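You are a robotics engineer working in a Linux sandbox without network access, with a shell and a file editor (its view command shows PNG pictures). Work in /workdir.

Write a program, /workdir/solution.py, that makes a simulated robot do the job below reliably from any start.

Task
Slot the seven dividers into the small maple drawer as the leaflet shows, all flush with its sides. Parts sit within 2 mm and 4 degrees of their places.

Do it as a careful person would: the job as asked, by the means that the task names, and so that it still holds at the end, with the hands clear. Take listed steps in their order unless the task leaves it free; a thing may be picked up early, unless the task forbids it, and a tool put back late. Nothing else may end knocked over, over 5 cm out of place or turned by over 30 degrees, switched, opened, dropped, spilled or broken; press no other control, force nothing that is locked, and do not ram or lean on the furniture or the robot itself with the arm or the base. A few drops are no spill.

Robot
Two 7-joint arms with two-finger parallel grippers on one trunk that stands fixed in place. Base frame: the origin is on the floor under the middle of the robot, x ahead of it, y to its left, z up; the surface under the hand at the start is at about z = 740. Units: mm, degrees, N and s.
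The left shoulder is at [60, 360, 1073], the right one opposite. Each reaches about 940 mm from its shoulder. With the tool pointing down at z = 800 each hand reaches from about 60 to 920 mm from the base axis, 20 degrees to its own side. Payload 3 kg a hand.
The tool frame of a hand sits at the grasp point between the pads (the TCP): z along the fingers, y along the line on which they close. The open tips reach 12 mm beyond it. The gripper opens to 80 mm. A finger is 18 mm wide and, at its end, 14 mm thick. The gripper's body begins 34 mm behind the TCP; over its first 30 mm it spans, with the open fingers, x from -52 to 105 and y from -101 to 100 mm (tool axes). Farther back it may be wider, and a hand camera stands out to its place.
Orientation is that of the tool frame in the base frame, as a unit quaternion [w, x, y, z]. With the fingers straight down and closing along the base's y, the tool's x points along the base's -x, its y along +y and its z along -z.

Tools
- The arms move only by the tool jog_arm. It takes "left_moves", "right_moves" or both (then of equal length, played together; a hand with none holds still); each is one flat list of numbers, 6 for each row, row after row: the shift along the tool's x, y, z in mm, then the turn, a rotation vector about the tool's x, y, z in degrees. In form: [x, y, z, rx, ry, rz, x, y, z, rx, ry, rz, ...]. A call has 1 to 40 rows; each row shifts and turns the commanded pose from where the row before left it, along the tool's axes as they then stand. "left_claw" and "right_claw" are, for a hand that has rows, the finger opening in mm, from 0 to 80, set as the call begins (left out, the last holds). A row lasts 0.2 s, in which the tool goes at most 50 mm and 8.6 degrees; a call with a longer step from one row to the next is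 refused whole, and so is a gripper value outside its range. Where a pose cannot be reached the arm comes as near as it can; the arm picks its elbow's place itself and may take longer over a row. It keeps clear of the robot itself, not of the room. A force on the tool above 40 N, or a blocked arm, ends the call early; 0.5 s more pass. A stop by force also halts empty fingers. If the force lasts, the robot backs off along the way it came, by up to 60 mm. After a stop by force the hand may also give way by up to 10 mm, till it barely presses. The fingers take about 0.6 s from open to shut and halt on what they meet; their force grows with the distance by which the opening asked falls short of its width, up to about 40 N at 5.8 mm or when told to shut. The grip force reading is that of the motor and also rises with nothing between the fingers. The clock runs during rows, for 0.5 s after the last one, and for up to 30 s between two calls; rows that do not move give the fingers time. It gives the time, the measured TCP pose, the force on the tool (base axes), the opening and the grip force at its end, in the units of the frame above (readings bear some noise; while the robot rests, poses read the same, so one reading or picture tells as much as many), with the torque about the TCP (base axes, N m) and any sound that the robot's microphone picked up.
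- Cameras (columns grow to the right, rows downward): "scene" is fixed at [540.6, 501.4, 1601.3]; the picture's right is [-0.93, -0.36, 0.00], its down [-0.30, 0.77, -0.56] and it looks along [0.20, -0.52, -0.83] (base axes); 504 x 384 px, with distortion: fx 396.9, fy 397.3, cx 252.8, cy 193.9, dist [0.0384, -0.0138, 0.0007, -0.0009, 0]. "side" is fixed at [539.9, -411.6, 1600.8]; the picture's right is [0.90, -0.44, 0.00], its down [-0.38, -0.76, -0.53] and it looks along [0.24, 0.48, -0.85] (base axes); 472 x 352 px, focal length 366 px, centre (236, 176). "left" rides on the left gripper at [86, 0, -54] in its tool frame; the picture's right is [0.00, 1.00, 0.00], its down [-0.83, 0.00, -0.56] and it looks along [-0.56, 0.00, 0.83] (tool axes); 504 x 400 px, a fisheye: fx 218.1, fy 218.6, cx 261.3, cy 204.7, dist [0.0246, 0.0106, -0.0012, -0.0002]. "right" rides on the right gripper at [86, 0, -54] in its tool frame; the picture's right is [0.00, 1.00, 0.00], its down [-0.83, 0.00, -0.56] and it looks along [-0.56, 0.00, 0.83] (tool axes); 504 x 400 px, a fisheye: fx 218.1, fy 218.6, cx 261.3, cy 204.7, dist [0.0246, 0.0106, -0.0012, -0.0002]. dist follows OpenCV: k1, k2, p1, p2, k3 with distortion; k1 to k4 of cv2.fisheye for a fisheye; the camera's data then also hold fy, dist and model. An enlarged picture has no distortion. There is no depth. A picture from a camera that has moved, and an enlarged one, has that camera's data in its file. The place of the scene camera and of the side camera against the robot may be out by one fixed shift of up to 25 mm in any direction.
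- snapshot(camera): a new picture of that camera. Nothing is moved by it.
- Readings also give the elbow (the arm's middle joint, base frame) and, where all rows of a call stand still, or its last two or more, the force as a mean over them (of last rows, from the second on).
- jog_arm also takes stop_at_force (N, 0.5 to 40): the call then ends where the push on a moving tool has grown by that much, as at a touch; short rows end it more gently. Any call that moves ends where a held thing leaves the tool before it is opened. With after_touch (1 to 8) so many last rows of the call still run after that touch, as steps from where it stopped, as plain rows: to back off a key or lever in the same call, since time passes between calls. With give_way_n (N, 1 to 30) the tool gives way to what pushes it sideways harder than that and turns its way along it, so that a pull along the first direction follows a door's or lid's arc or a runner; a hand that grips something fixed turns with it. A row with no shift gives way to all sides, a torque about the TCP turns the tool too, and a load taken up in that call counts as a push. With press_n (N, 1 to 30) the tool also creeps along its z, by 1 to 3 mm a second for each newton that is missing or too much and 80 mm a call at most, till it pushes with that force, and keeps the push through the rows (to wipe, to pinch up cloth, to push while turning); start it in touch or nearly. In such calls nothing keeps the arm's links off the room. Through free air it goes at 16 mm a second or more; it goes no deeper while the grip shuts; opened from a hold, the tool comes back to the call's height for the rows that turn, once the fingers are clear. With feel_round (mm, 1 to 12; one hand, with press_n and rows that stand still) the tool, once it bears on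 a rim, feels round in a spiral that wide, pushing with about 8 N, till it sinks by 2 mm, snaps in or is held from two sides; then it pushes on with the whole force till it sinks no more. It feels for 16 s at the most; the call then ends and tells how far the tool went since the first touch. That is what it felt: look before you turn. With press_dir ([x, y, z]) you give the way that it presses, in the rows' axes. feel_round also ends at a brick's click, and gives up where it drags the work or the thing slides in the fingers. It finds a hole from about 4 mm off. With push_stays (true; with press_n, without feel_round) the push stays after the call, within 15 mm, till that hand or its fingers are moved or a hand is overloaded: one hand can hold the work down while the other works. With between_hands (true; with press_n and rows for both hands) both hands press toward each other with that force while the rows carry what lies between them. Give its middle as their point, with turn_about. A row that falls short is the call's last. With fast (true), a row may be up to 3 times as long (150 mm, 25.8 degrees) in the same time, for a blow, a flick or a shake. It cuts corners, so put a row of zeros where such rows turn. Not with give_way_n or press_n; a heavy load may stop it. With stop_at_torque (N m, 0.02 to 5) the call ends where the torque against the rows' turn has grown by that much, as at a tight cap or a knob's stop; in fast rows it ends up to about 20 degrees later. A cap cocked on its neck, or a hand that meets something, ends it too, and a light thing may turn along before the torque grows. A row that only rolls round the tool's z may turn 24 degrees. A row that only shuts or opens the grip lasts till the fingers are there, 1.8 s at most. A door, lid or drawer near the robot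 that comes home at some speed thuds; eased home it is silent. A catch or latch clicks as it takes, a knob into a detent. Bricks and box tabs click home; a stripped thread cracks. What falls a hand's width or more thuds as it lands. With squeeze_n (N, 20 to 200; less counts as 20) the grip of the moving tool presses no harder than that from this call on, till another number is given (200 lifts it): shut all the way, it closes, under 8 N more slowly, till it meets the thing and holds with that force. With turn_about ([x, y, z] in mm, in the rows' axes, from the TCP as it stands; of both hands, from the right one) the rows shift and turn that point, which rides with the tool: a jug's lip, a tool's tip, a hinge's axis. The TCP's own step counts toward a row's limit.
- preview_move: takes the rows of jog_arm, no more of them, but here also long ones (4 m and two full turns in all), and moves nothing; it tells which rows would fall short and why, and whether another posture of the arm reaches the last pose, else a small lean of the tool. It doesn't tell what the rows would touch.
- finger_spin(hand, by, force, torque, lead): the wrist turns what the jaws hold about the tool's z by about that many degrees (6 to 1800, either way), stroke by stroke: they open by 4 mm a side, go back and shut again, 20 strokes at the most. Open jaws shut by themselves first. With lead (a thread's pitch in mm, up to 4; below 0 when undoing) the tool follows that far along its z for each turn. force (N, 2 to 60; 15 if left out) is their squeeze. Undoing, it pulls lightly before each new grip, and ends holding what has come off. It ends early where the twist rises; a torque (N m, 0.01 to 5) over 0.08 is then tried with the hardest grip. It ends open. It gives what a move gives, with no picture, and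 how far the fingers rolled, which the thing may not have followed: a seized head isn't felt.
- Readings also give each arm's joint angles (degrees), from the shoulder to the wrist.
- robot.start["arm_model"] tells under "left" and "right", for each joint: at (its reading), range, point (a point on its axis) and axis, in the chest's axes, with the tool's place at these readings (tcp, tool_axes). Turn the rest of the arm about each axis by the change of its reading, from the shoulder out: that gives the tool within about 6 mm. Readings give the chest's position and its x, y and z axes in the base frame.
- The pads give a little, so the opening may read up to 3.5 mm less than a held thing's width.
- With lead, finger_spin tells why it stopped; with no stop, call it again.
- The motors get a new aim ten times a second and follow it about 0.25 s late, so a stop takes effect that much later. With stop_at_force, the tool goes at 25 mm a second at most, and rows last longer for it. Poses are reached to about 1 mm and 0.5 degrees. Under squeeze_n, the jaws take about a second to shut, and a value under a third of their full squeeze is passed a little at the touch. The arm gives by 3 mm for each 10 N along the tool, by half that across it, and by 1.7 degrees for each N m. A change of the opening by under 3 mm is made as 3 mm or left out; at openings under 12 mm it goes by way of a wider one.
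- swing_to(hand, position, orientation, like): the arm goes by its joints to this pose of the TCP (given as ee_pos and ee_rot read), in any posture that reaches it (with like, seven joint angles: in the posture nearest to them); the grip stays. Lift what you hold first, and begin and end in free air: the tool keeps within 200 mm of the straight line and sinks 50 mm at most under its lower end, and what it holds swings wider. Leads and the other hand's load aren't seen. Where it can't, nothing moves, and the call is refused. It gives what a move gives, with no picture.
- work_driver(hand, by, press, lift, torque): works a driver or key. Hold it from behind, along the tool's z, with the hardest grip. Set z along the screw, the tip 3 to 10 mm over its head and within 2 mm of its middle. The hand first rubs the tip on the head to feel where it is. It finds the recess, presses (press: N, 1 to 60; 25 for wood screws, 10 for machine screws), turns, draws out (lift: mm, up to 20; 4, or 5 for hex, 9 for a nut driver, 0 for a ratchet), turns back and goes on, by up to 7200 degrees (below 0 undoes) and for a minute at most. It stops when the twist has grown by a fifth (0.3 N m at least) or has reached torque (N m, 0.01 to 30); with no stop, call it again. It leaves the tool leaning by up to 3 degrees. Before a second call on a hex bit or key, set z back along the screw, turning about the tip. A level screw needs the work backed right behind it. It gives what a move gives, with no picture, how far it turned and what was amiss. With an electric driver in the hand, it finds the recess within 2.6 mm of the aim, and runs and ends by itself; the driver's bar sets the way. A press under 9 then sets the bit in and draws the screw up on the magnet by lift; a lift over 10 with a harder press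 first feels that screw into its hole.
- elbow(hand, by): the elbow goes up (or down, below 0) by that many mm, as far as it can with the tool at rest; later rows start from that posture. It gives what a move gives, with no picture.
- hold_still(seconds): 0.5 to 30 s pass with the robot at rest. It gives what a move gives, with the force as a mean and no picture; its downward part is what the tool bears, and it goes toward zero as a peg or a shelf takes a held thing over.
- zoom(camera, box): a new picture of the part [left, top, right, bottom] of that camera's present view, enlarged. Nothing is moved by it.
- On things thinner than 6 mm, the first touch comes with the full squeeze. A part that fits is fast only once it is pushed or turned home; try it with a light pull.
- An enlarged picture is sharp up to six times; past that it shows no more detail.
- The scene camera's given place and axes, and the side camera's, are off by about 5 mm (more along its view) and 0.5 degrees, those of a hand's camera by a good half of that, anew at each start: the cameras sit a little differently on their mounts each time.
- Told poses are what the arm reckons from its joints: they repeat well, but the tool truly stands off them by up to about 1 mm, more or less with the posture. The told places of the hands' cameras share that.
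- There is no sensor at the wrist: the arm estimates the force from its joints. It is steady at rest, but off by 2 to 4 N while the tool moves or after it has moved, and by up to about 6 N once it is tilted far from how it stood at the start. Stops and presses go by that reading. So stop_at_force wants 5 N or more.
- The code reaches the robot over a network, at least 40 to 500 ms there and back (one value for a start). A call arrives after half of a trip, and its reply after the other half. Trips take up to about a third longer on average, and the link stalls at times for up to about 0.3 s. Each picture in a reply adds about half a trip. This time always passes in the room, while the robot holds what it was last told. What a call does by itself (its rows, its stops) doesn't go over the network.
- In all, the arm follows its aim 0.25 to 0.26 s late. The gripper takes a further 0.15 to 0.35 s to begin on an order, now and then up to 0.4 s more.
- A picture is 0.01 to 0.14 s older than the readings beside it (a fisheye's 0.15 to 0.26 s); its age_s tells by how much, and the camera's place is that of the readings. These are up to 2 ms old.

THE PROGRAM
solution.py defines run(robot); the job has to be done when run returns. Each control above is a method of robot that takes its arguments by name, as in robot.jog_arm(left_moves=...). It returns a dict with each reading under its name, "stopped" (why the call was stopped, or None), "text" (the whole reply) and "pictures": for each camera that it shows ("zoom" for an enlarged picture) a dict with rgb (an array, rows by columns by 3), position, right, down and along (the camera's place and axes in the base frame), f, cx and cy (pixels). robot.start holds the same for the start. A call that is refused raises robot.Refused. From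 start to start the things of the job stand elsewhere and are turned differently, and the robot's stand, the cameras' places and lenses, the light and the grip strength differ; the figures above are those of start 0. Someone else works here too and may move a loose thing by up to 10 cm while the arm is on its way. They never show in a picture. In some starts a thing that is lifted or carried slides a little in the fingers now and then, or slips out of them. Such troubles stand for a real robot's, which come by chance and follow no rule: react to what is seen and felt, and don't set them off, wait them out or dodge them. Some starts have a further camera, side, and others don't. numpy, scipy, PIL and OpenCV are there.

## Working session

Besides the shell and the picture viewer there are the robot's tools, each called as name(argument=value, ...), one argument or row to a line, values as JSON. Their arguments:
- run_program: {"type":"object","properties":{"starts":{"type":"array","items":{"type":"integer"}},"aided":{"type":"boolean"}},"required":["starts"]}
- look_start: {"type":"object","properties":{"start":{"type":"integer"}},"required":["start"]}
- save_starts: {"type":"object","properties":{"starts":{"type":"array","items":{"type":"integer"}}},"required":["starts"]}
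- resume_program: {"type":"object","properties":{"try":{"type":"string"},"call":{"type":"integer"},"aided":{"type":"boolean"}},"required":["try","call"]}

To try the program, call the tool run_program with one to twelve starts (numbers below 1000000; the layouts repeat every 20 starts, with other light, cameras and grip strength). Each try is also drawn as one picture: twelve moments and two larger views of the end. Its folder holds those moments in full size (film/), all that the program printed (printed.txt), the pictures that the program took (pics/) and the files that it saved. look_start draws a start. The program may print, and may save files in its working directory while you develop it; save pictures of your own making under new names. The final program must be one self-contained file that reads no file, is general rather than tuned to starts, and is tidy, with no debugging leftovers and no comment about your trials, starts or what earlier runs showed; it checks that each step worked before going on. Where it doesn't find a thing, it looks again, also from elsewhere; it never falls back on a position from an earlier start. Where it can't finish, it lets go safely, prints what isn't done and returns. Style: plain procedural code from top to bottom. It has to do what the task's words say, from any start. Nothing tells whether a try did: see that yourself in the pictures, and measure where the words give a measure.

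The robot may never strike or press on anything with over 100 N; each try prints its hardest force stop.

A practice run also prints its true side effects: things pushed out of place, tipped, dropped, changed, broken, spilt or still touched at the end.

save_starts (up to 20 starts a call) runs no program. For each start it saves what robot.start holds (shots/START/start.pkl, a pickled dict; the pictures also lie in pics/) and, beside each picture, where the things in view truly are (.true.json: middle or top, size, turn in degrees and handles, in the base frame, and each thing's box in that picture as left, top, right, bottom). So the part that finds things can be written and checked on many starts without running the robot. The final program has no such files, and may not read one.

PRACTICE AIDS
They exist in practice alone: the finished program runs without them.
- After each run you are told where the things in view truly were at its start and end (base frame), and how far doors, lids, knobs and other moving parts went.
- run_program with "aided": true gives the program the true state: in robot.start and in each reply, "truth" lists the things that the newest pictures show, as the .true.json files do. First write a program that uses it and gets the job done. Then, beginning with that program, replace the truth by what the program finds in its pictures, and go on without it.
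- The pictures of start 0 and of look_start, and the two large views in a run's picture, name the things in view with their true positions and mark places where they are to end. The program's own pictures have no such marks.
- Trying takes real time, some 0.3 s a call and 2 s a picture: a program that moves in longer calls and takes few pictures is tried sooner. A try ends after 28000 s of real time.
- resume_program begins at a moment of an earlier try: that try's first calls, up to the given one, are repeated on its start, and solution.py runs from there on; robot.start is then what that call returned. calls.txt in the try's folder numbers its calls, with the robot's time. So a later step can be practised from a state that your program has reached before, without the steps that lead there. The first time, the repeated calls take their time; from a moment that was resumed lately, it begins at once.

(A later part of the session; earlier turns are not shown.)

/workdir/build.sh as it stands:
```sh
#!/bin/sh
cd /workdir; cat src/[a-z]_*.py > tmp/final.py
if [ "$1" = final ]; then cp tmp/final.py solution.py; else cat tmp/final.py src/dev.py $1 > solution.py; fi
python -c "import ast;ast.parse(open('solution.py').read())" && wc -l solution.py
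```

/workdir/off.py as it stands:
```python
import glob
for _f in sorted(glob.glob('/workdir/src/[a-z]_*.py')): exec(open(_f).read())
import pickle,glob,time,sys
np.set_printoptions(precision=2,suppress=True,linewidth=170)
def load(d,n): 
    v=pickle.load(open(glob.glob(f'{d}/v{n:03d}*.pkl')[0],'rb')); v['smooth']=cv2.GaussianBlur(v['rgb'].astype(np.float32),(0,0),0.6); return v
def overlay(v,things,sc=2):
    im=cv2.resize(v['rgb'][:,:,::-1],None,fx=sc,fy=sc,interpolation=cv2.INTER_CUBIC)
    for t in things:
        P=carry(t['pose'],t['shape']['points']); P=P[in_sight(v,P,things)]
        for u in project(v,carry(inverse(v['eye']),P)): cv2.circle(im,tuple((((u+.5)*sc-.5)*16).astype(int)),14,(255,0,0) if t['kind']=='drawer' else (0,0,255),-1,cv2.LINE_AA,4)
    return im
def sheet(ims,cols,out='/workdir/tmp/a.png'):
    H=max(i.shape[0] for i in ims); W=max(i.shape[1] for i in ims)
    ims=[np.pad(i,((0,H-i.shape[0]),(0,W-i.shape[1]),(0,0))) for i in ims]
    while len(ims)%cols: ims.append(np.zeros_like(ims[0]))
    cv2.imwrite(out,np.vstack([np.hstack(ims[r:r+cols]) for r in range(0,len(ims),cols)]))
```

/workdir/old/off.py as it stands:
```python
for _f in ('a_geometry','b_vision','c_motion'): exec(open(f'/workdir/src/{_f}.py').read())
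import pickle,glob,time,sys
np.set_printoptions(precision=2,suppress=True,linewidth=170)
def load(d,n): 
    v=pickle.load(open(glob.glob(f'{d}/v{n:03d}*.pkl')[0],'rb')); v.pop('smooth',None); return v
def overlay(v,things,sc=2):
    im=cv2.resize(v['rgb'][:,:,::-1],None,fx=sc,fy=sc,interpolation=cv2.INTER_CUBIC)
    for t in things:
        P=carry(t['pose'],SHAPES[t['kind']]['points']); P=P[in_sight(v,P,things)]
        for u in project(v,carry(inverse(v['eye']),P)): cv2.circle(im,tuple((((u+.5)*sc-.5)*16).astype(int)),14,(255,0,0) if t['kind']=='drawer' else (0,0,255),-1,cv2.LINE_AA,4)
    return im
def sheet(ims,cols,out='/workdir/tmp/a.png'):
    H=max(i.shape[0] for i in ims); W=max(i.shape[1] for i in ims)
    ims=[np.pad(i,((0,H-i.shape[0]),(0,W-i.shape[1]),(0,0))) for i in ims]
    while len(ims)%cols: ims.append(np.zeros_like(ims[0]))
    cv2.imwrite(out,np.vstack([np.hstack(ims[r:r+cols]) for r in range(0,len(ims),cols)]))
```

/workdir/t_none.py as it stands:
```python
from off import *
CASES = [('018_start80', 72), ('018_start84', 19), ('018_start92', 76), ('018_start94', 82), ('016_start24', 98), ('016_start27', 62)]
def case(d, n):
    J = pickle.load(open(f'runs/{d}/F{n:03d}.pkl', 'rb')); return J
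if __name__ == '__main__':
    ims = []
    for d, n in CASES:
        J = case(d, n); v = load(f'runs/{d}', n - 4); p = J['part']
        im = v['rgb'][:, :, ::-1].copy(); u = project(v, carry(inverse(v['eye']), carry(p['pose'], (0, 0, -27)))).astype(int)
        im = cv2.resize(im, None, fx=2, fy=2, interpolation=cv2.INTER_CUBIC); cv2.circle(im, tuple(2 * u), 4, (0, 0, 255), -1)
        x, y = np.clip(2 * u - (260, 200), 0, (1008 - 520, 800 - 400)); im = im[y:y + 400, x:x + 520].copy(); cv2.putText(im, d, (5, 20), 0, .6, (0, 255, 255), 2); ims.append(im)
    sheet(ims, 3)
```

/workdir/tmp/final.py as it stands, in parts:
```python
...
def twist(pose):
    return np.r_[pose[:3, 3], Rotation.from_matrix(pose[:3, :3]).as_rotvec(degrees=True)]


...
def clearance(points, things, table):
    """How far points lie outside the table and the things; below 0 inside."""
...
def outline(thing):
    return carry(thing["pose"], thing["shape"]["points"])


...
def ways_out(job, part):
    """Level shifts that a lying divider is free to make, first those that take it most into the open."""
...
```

```bash
cd /workdir && ./build.sh final && for s in 112 113 115 116 121; do echo "=== $s"; grep -E '!! (DROP|search|drag|hand_over|put_aside|NOT)|found|choice|^A |^The |Not done|All seven|refused' runs/027_start$s/printed.txt | cut -c1-200; done; echo "=== 120"; grep -E '!!|found|choice|^A |^The |Not done|All seven' runs/027_start120/printed.txt | grep -vE '^   v(6|12) .*board .* MOVED|^   H v.*SLID' | cut -c1-260; for s in 114 117 118 119 122 128; do echo "$s: $(grep -c '!! drag' runs/027_start$s/printed.txt) drags; $(grep -E 'All seven|Not done' runs/027_start$s/printed.txt)"; done
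```

```text
1545 solution.py
=== 112
!! DROP short 1.0 23 23 t=399.5 v77 call 185
!! search t=403.6 v77 call 188 left short last [613.34 168.03 877.73  -1.11  -9.05 -85.77]
   found True t=423.4 v82 call 199 [618.47 162.44 803.03   0.61   0.18 -85.87] seated True rel seat [1.14 0.11 0.06 0.2  0.43 0.25]
!! DROP short 0.89 19 19 t=447.9 v84 call 209
!! search t=451.9 v84 call 212 right short last [530.45  71.1  891.3    5.38  -6.38   4.36]
   found True t=469.8 v89 call 223 [535.29  75.06 802.83   0.26  -0.61   3.67] seated True rel seat [-1.14 -0.15  0.13  0.19 -0.46 -0.29]
All seven dividers are in.
=== 113
!! DROP long 0.01 7 15 t=196.9 v41 call 95
!! search t=200.3 v41 call 98 right long last [659.    48.22 917.3    4.12  -1.79  -1.96]
   found True t=217.0 v46 call 109 [638.48 -68.12 742.74  -0.07 156.12 -89.44] seated False rel seat [ -19.57 -141.16  -59.83   -2.18  155.42  -89.08]
   choice None
!! drag t=217.0 v46 call 109 ('left', array([551.94, -48.45, 772.35,   6.39,   6.22, -91.39]), array([-190.,    0.,    0.])) from [638.43 -44.39 756.65]
!! search t=240.3 v46 call 113 left long last [638.48 -68.12 742.74  -0.07 156.12 -89.44]
   found True t=260.1 v51 call 124 [ 637.52  -73.43  745.08   -0.03  126.99 -127.57] seated False rel seat [ -20.24 -146.3   -58.46   -1.86  125.85 -126.88]
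   choice None
!! drag t=260.1 v51 call 124 ('right', array([723.94, -46.73, 761.4 ,   3.08,  -3.18,  88.22]), array([-170.,    0.,    0.])) from [637.51 -45.93 744.95]
!! search t=292.7 v51 call 129 right long last [ 467.52  -73.43  745.08   -0.03  126.99 -127.57]
   found True t=312.3 v56 call 140 [498.37 -19.56 743.44 -90.68  -1.25   1.39] seated False rel seat [-160.96  -96.82  -59.28  -90.69   -2.53    2.63]
   choice ('left', 'w 55.0 open 69.0 cost 24 hold at [-78.  -11.  -27.5] z [-0.  1. -0.] x [ 1.  0. -0.]', 'passes', 1)
!! hand_over t=347.4 v56 call 150 left
!! DROP short 0.89 19 19 t=589.3 v106 call 273
!! search t=593.0 v106 call 276 left short last [757.32 118.46 889.09   9.81   7.87 178.29]
   found True t=610.0 v111 call 287 [765.75 111.48 830.99  69.86  -5.   164.69] seated False rel seat [-13.48   1.16  27.25  -2.59 -46.02   0.44]
   choice ('left', 'w 9.0 open 28 cost 44 hold at [ 24.   0. -10.] z [-0.5   0.   -0.87] x [-0.87  0.    0.5 ]', 'passes', 0)
!! put_aside t=632.5 v111 call 295 left grip [-25.78   0.    -3.35 -46.59  -0.   173.87] failures 0
!! search t=647.3 v111 call 301 left short last [561.5  525.64 795.5    0.03  -0.21 179.61]
   found True t=665.0 v116 call 312 [561.44 525.85 795.66   0.2    2.03 179.66] seated False rel seat [ 203.04 -409.1    -5.9     1.23   -0.18    1.39]
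   choice ('left', 'w 9.0 open 28 cost 0 hold at [  0.   0. -10.] z [-0.  0. -1.] x [ 1. -0. -0.]', 'passes', 0)
All seven dividers are in.
=== 115
!! DROP cross down 0.94 22 22 t=262.3 v50 call 117
!! search t=266.5 v50 call 120 right cross down last [557.02 102.12 880.34  -2.45  -5.39  87.74]
   found True t=287.5 v55 call 131 [561.69  96.87 838.74   8.2    6.7  -92.05] seated False rel seat [ -4.49   0.21  35.47 -14.72   1.27 179.29]
   choice ('right', 'w 9.0 open 28 cost 0 hold at [  0.   0. -10.] z [-0.  0. -1.] x [ 1. -0. -0.]', 'passes', 0)
!! DROP short 0.13 8 19 t=498.8 v94 call 227
!! search t=503.1 v94 call 230 left short last [643.54 214.37 919.3    7.15   5.14 177.25]
   found True t=568.6 v109 call 261 [567.97 243.93 742.64 120.1   -4.05  -2.6 ] seated False rel seat [ 137.61 -142.72  -60.15    2.28  154.99   89.42]
   choice None
!! drag t=568.6 v109 call 261 None from [569.66 267.65 756.46]
A short divider lies where it can't be grasped.
Not done: these dividers are not in the drawer: short.
=== 116
!! DROP short 0.2 11 21 t=315.3 v63 call 147
!! search t=319.1 v63 call 150 left short last [576.54 150.23 918.38  -1.67  -6.45 -66.48]
   found True t=338.6 v68 call 161 [ 747.84  173.22  778.12   71.51 -108.2    89.13] seated False rel seat [  71.51  147.93  -24.75 -123.48   32.05  -85.87]
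   choice None
!! drag t=338.6 v68 call 161 None from [741.51 198.62 786.54]
A short divider lies where it can't be grasped.
Not done: these dividers are not in the drawer: short, short, short.
=== 121
!! DROP long 0.15 12 15 t=146.7 v27 call 64
!! search t=151.1 v27 call 67 left long last [608.59 -22.58 889.62  -4.82  -1.77  -1.25]
   found True t=169.4 v32 call 78 [ 603.21  -27.81  784.47   -1.51 -171.1     0.63] seated False rel seat [  -4.81   -0.48  -18.45    0.13 -171.17    0.5 ]
   choice ('right', 'w 9.0 open 28 cost 0 hold at [  0.  -0. -45.] z [-0.  0.  1.] x [1. 0. 0.]', 'passes', 0)
!! DROP short 0.26 13 22 t=414.6 v80 call 197
!! search t=418.5 v80 call 200 right short last [ 606.4  -183.67  919.26    1.41   -7.5    78.43]
   found True t=438.0 v85 call 211 [ 621.62 -201.11  744.31 -130.25    0.82   -0.5 ] seated False rel seat [-46.05 -18.22 -59.71 -97.82  97.46 -45.47]
   choice None
!! drag t=438.0 v85 call 211 None from [ 621.32 -222.09  762.08]
A short divider lies where it can't be grasped.
Not done: these dividers are not in the drawer: short, short.
=== 120
!! DROP long 0.18 8 16 t=165.0 v28 call 71
!! search t=168.8 v28 call 74 left long last [628.54  97.63 917.99  -4.35  -1.82   1.27]
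   found True t=187.1 v33 call 85 [ 676.74  164.74  743.86   -2.28 -127.59  124.95] seated False rel seat [  63.39   85.75  -59.52   -4.25 -126.54  124.23]
   choice None
!! drag t=187.1 v33 call 85 ('left', array([591.21, 198.49, 760.43, -12.31, -12.7 , -87.61]), array([-219.32,   17.26,    0.  ])) from [677.71 192.21 744.43]
   !! t=203.5 left stopped in row 10 (left hand): the force on the tool passed its limit at 40 N (the readings are from after the stop); the commanded pose is now the me F [1.8 0.2 2.1] w 0.0 at [591.5 198.2 763. ]
!! search t=214.4 v33 call 90 left long last [ 457.42  182.    743.86   -2.28 -127.59  124.95]
   found True t=236.0 v38 call 101 [490.05 233.74 744.78 -90.     1.73  -1.8 ] seated False rel seat [-122.    161.04  -58.86  -89.94    3.05   -3.15]
   choice ('left', 'w 55.0 open 69.0 cost 24 hold at [-78.  -11.  -27.5] z [ 0.  1. -0.] x [-1.  0. -0.]', 'passes', 1)
!! park left [-108, 4, 124, 143, -5, 39, -55] -> [-40, -28, 23, 151, 13, 55, -27] None [ 429.8  470.  1028.6] t=253.0 v38 call 103
!! hand_over t=272.1 v38 call 111 left
!! park left [-23, 0, 44, 123, 58, 36, -177] -> [-40, -28, 23, 151, 13, 55, -27] None [ 429.9  470.6 1029. ] t=306.0 v40 call 125
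!! DROP short 0.07 14 21 t=479.6 v76 call 208
!! search t=483.3 v76 call 211 left short last [608.73 116.95 918.56  -1.04  -8.78 -87.98]
   found True t=503.6 v81 call 222 [680.68 131.53 807.49 -64.55  76.32 -76.16] seated False rel seat [-16.51  67.63   4.62 -89.73   8.57  -8.56]
   choice ('left', 'w 70.5 open 80 cost 8 hold at [ -0.   -5.  -41.5] z [ 0.  1. -0.] x [-0. -0. -1.]', 'passes', 1)
!! park left [-27, 33, 51, 107, -31, 55, -37] -> [-57, -33, 40, 150, 24, 58, -35] None [ 429.9  469.9 1029. ] t=512.7 v81 call 223
!! hand_over t=531.1 v81 call 231 left
!! park left [-43, 67, 90, 90, -25, 74, -73] -> [-41, -28, 24, 151, 13, 55, -27] None [ 430.1  470.3 1028.8] t=566.9 v83 call 245
   !! travel short right [609.46 116.6  879.45  91.67] [ 38.57  -5.58 -56.17   5.48 -10.62 -14.46] 727
   !! entry failed short 0
   !! travel short right [610.06 115.65 879.03  91.6 ] [ 49.79  -8.05 -86.03   5.46 -10.72 -13.82] 727
   !! entry failed short 1
   !! travel short right [610.16 115.54 879.47  91.54] [  56.97  -11.64 -110.6     5.1    -8.77  -12.61] 727
   !! entry failed short 2
   !! travel short right [610.3  115.21 879.51  91.58] [  62.72  -15.34 -133.88    4.94   -7.91  -11.72] 727
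   !! entry failed short 3
!! put_aside t=610.5 v99 call 276 right grip [   0.8     1.05    9.51    0.55    0.03 -180.  ] failures 4
   !! travel short right [ 718.52 -360.39  908.92   -2.4 ] [ -97.47  -14.35 -128.88   -6.01   -3.33  -12.17] 659
   !! t=621.6 right stopped in row 12 (right hand): the force on the tool changed by as much as was asked; the commanded pose now lies on the row's line, as far along as  F [ 1.8 -0.4 -0.2] w 8.9 at [ 719.4 -360.3  785.4]
!! search t=625.4 v99 call 282 right short last [ 720.32 -359.17  794.9     0.16    0.16  177.71]
   found True t=644.2 v104 call 293 [ 718.9  -359.79  795.27   -0.07   -0.09  177.64] seated False rel seat [475.48  94.42  -6.98   0.12   0.25 -93.77]
   choice ('right', 'w 9.0 open 28 cost 0 hold at [  0.   0. -10.] z [-0.  0. -1.] x [ 1. -0. -0.]', 'passes', 0)
!! park right [136, -70, -102, 81, -68, 82, 109] -> [-8, -26, -8, 151, -4, 54, -13] None [ 430.1 -470.4 1028.3] t=654.2 v104 call 295
!! FAKE MOVE right board -70 16 -18
   v115 t=711.5 right seen right board 0.84/475 searched d [71.71  9.56  0.27 18.02] at [ 795.17 -212.47  800.91   -2.42] !! MOVED
   !! not taken 35.9 0.0 None
     v121 t=737.7 x 2.5 y [0.3 0.6] z [-4.4  5. ] F [ 1.   2.1 -0.2] | grip [13.59  1.23 11.5  -2.44  0.15] m 0.92 s 0.69 !! SLID | drawer 0.81/838 d [ 0.03  0.13 -0.    0.04] | miss [-0.5 -0.2 -0.4 -0.4  0.  -0. ]
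!! FAKE MOVE drawer -15 48 -8
   v132 t=785.5 right seen drawer 0.79/1294 searched d [ 21.35 -45.62  -0.07   8.4 ] at [617.09  30.06 803.16   1.33] !! MOVED
!! park left [-10, 37, 46, 103, -32, 54, 51] -> [-48, -29, 31, 151, 18, 57, -30] None [ 430.   469.9 1028.6] t=851.5 v145 call 392
All seven dividers are in.
114: 0 drags; All seven dividers are in.
117: 0 drags; All seven dividers are in.
118: 0 drags; All seven dividers are in.
119: 0 drags; All seven dividers are in.
122: 0 drags; All seven dividers are in.
128: 0 drags; All seven dividers are in.
```

```bash
cd /workdir && grep -h 'find_fallen' runs/027_start116/printed.txt runs/027_start115/printed.txt | cut -c1-120; echo all matches:; grep -h 'find_fallen (' runs/01[68]_*/printed.txt runs/02[1-7]_*/printed.txt | sed -E 's/.*find_fallen \(np.float64\(([0-9.]+)\), ([0-9]+)\).*/\1\/\2/' | sort | tr '\n' ' '; cat > t_n2.py <<'E'
from t_none import *
ims = []
for d, n, k in (('027_start115', 109, 105), ('027_start121', 85, 81), ('027_start116', 68, 64)):
    J = case(d, n); p = J['part']
    print(d, 'ways', [w.round() for w in ways_out(J, p)[:4]], 'clear', [round(clearance(outline(p), [t], -np.inf).min(), 1) for t in J['holders']], 'drawer', twist(J['drawer']['pose']).round(1), [twist(b['pose']).round(1)[[0, 1, 5]] for b in J['boards']])
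    for kk in (k, k + 2):
        v = load(f'runs/{d}', kk); ims.append(overlay(v, [p], 1.3))
sheet([ims[i] for i in (0, 2, 4, 1, 3, 5)], 3)
E
python t_n2.py
```

```text
   find_fallen (np.float64(0.57), 227) [('drawer', np.float64(0.79), 7933), ('left board', np.float64(0.87), 1783), ('ri
   find_fallen (np.float64(0.67), 1062) [('drawer', np.float64(0.64), 7271), ('left board', np.float64(0.7), 1706), ('ri
   find_fallen None [('drawer', np.float64(0.76), 7020), ('left board', np.float64(0.8), 1957), ('right board', np.float
   find_fallen None [('drawer', np.float64(0.76), 8108), ('left board', np.float64(0.75), 1554), ('right board', np.floa
   find_fallen (np.float64(0.72), 402) [('drawer', np.float64(0.74), 4817), ('left board', np.float64(0.75), 2403), ('ri
all matches:
0.57/227 0.64/1149 0.64/392 0.65/1071 0.65/370 0.66/395 0.67/1062 0.67/295 0.68/1179 0.68/1260 0.69/1189 0.69/375 0.69/391 0.7/387 0.71/1244 0.71/1258 0.71/1265 0.71/343 0.71/852 0.72/1005 0.72/1224 0.72/1258 0.72/1300 0.72/282 0.72/402 0.73/1026 0.73/1246 0.73/1249 0.73/1291 0.73/1324 0.73/265 0.73/410 0.73/954 0.74/1265 0.74/368 0.74/385 0.75/280 0.75/306 0.75/377 0.75/392 0.75/420 0.75/898 0.75/950 0.75/983 0.76/1027 0.76/1030 0.76/1178 0.76/1190 0.76/370 0.76/391 0.76/399 0.76/409 0.76/887 0.77/1145 0.77/1266 0.77/308 0.77/406 0.77/618 0.78/1095 0.78/1154 0.78/282 0.78/406 0.79/1012 0.79/1137 0.79/1161 0.79/1246 0.79/1254 0.79/268 0.79/281 0.79/374 0.79/379 0.79/394 0.79/884 0.79/896 0.8/1160 0.8/1178 0.8/1182 0.8/1226 0.8/1256 0.8/291 0.8/317 0.8/333 0.8/345 0.8/978 0.81/1040 0.81/1134 0.81/902 0.81/940 0.81/984 0.82/1256 0.82/311 0.82/334 0.82/369 0.82/926 0.82/973 0.83/1161 0.83/1164 0.83/201 0.83/237 0.83/283 0.83/381 0.83/403 0.83/983 0.84/387 0.84/918 0.85/1016 0.85/318 0.85/774 0.86/406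 0.87/332 0.87/374 0.87/406 0.9/403 0.91/201 0.94/240 027_start115 ways [] clear [np.float64(13.5), np.float64(-0.3), np.float64(321.2)] drawer [611.9  99.3 802.5   0.1   0.   -2.2] [array([584.7, 366.9,  -3.9]), array([ 589.3, -164.2,   -0.2])]
027_start121 ways [] clear [np.float64(-0.7), np.float64(308.9), np.float64(1.6)] drawer [605.5 -72.4 803.8  -0.1   0.1  -0.9] [array([578.3, 213. , -10.4]), array([ 594.6, -313.5,    0.1])]
027_start116 ways [] clear [np.float64(-3.0), np.float64(95.2), np.float64(187.9)] drawer [601.9 147.2 803.1   0.    0.1   5.9] [array([594.9, 415.1,   0. ]), array([ 591.3, -111.3,    0.3])]
```

View /workdir/tmp/a.png

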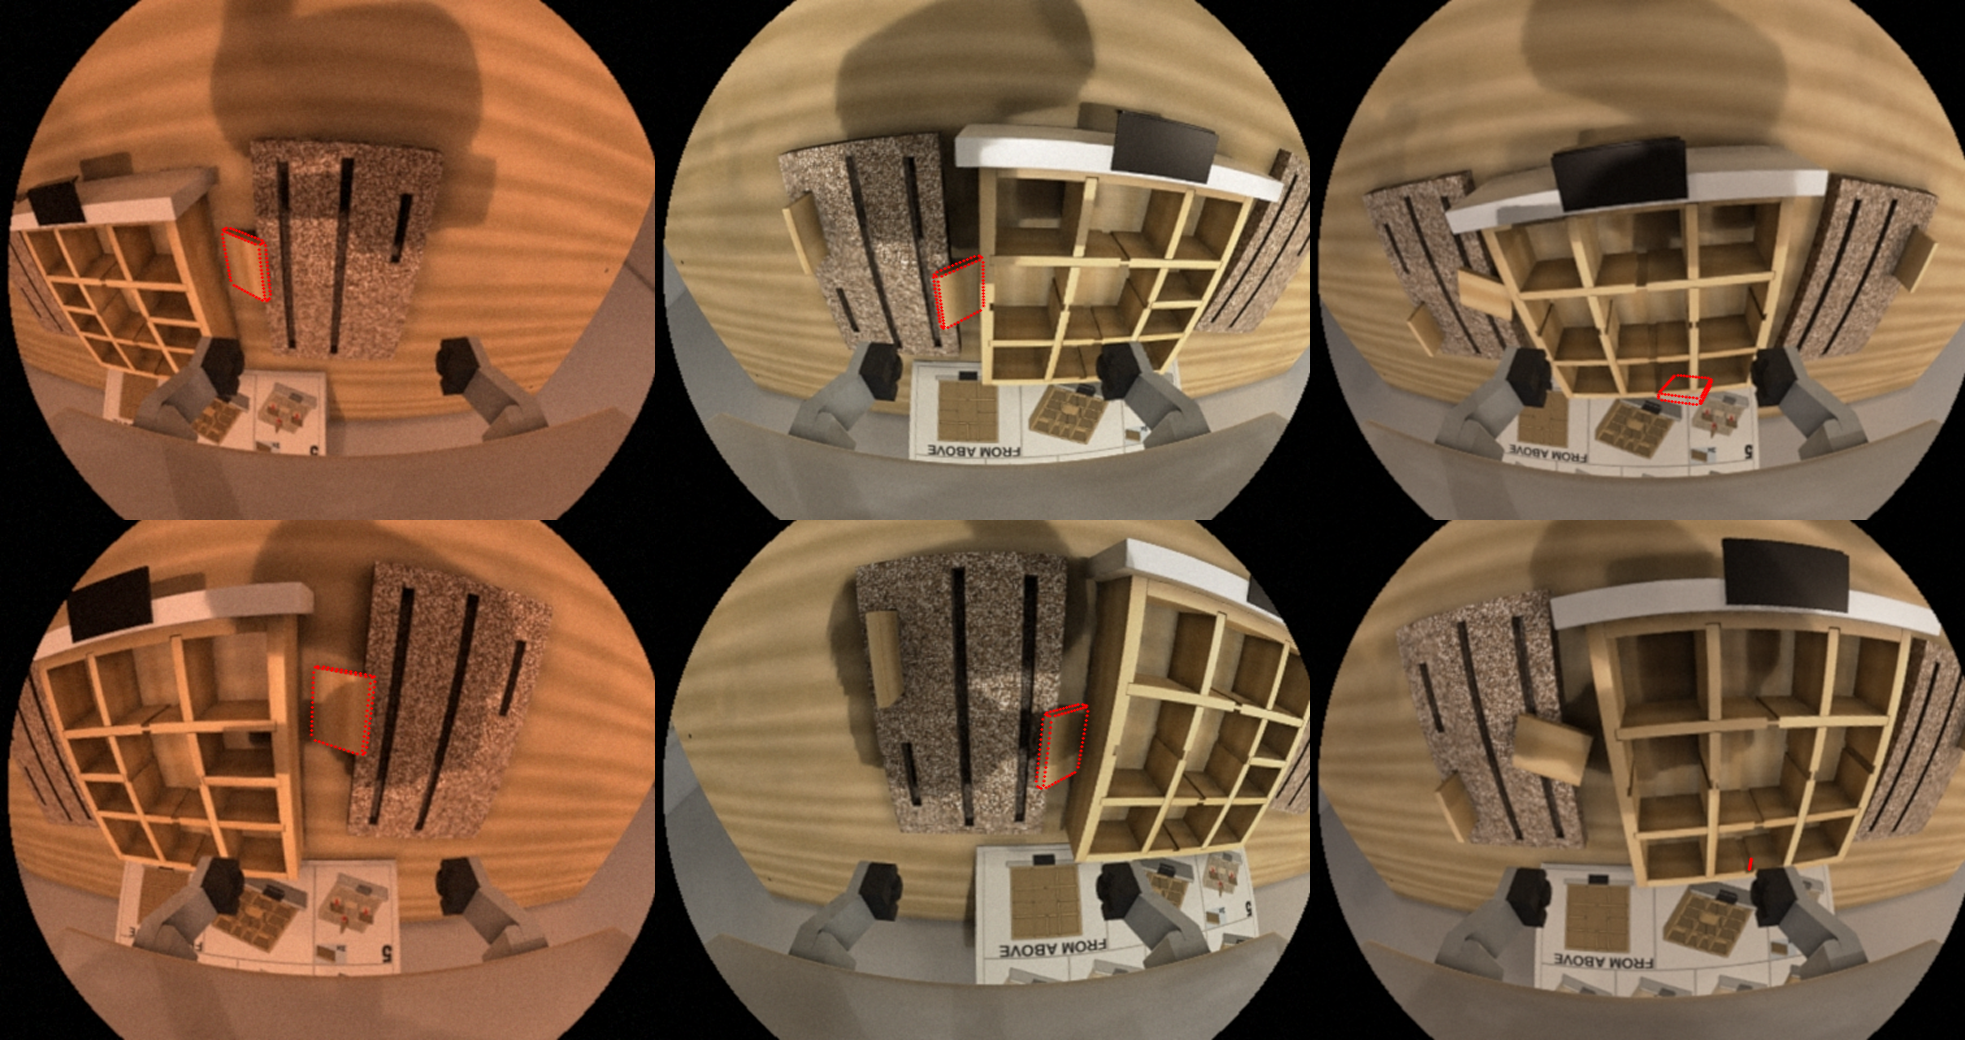

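```bash
cd /workdir; ls; ls src; wc -l src/*; cat build.sh; cat rep.sh
```

```text
build.sh
fitdiv.py
fitgeo.py
geo.py
lib0.py
lint.py
mkres.py
mont.py
off.py
old
pics
reach.py
rep.sh
runs
shots
solution.py
src
start0
t_58.py
t_after.py
t_board.py
t_cal.py
t_dbg.py
t_detect.py
t_drag.py
t_drops.py
t_edge.py
t_fall.py
t_far.py
t_grasp.py
t_grip.py
t_hand.py
t_held2.py
t_n2.py
t_none.py
t_obs.py
t_plan.py
t_sh.py
t_short.py
t_slot.py
t_table.py
t_tex.py
t_trace.py
tmp
truth.py
vm.py
a_geometry.py
b_vision.py
c_motion.py
d_find.py
dev.py
e_plan.py
f_work.py
g_search.py
h_recover.py
x1.py
x10.py
x11.py
x12.py
x2.py
x3.py
x4.py
x5.py
x6.py
x7.py
x8.py
x9.py
xr.py
z_run.py
   229 src/a_geometry.py
   183 src/b_vision.py
   175 src/c_motion.py
   129 src/d_find.py
   135 src/dev.py
   100 src/e_plan.py
   211 src/f_work.py
   188 src/g_search.py
   245 src/h_recover.py
    48 src/x1.py
    17 src/x10.py
    35 src/x11.py
    24 src/x12.py
    69 src/x2.py
    38 src/x3.py
    33 src/x4.py
    34 src/x5.py
    11 src/x6.py
    18 src/x7.py
    29 src/x8.py
    34 src/x9.py
    10 src/xr.py
    85 src/z_run.py
  2080 total
#!/bin/sh
cd /workdir; cat src/[a-z]_*.py > tmp/final.py
if [ "$1" = final ]; then cp tmp/final.py solution.py; else cat tmp/final.py src/dev.py $1 > solution.py; fi
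python -c "import ast;ast.parse(open('solution.py').read())" && wc -l solution.py
#!/bin/sh
for d in /workdir/runs/$1_start*; do echo "=== $d"; grep -E '!!|found|choice|closed|find_held|handed|aside|^A |^The |Not done|DROPS|Error|refused' $d/printed.txt | grep -vE '^   v(6|12) .*board .* MOVED|^   H v.*SLID' | cut -c1-${2:-230}; done
```

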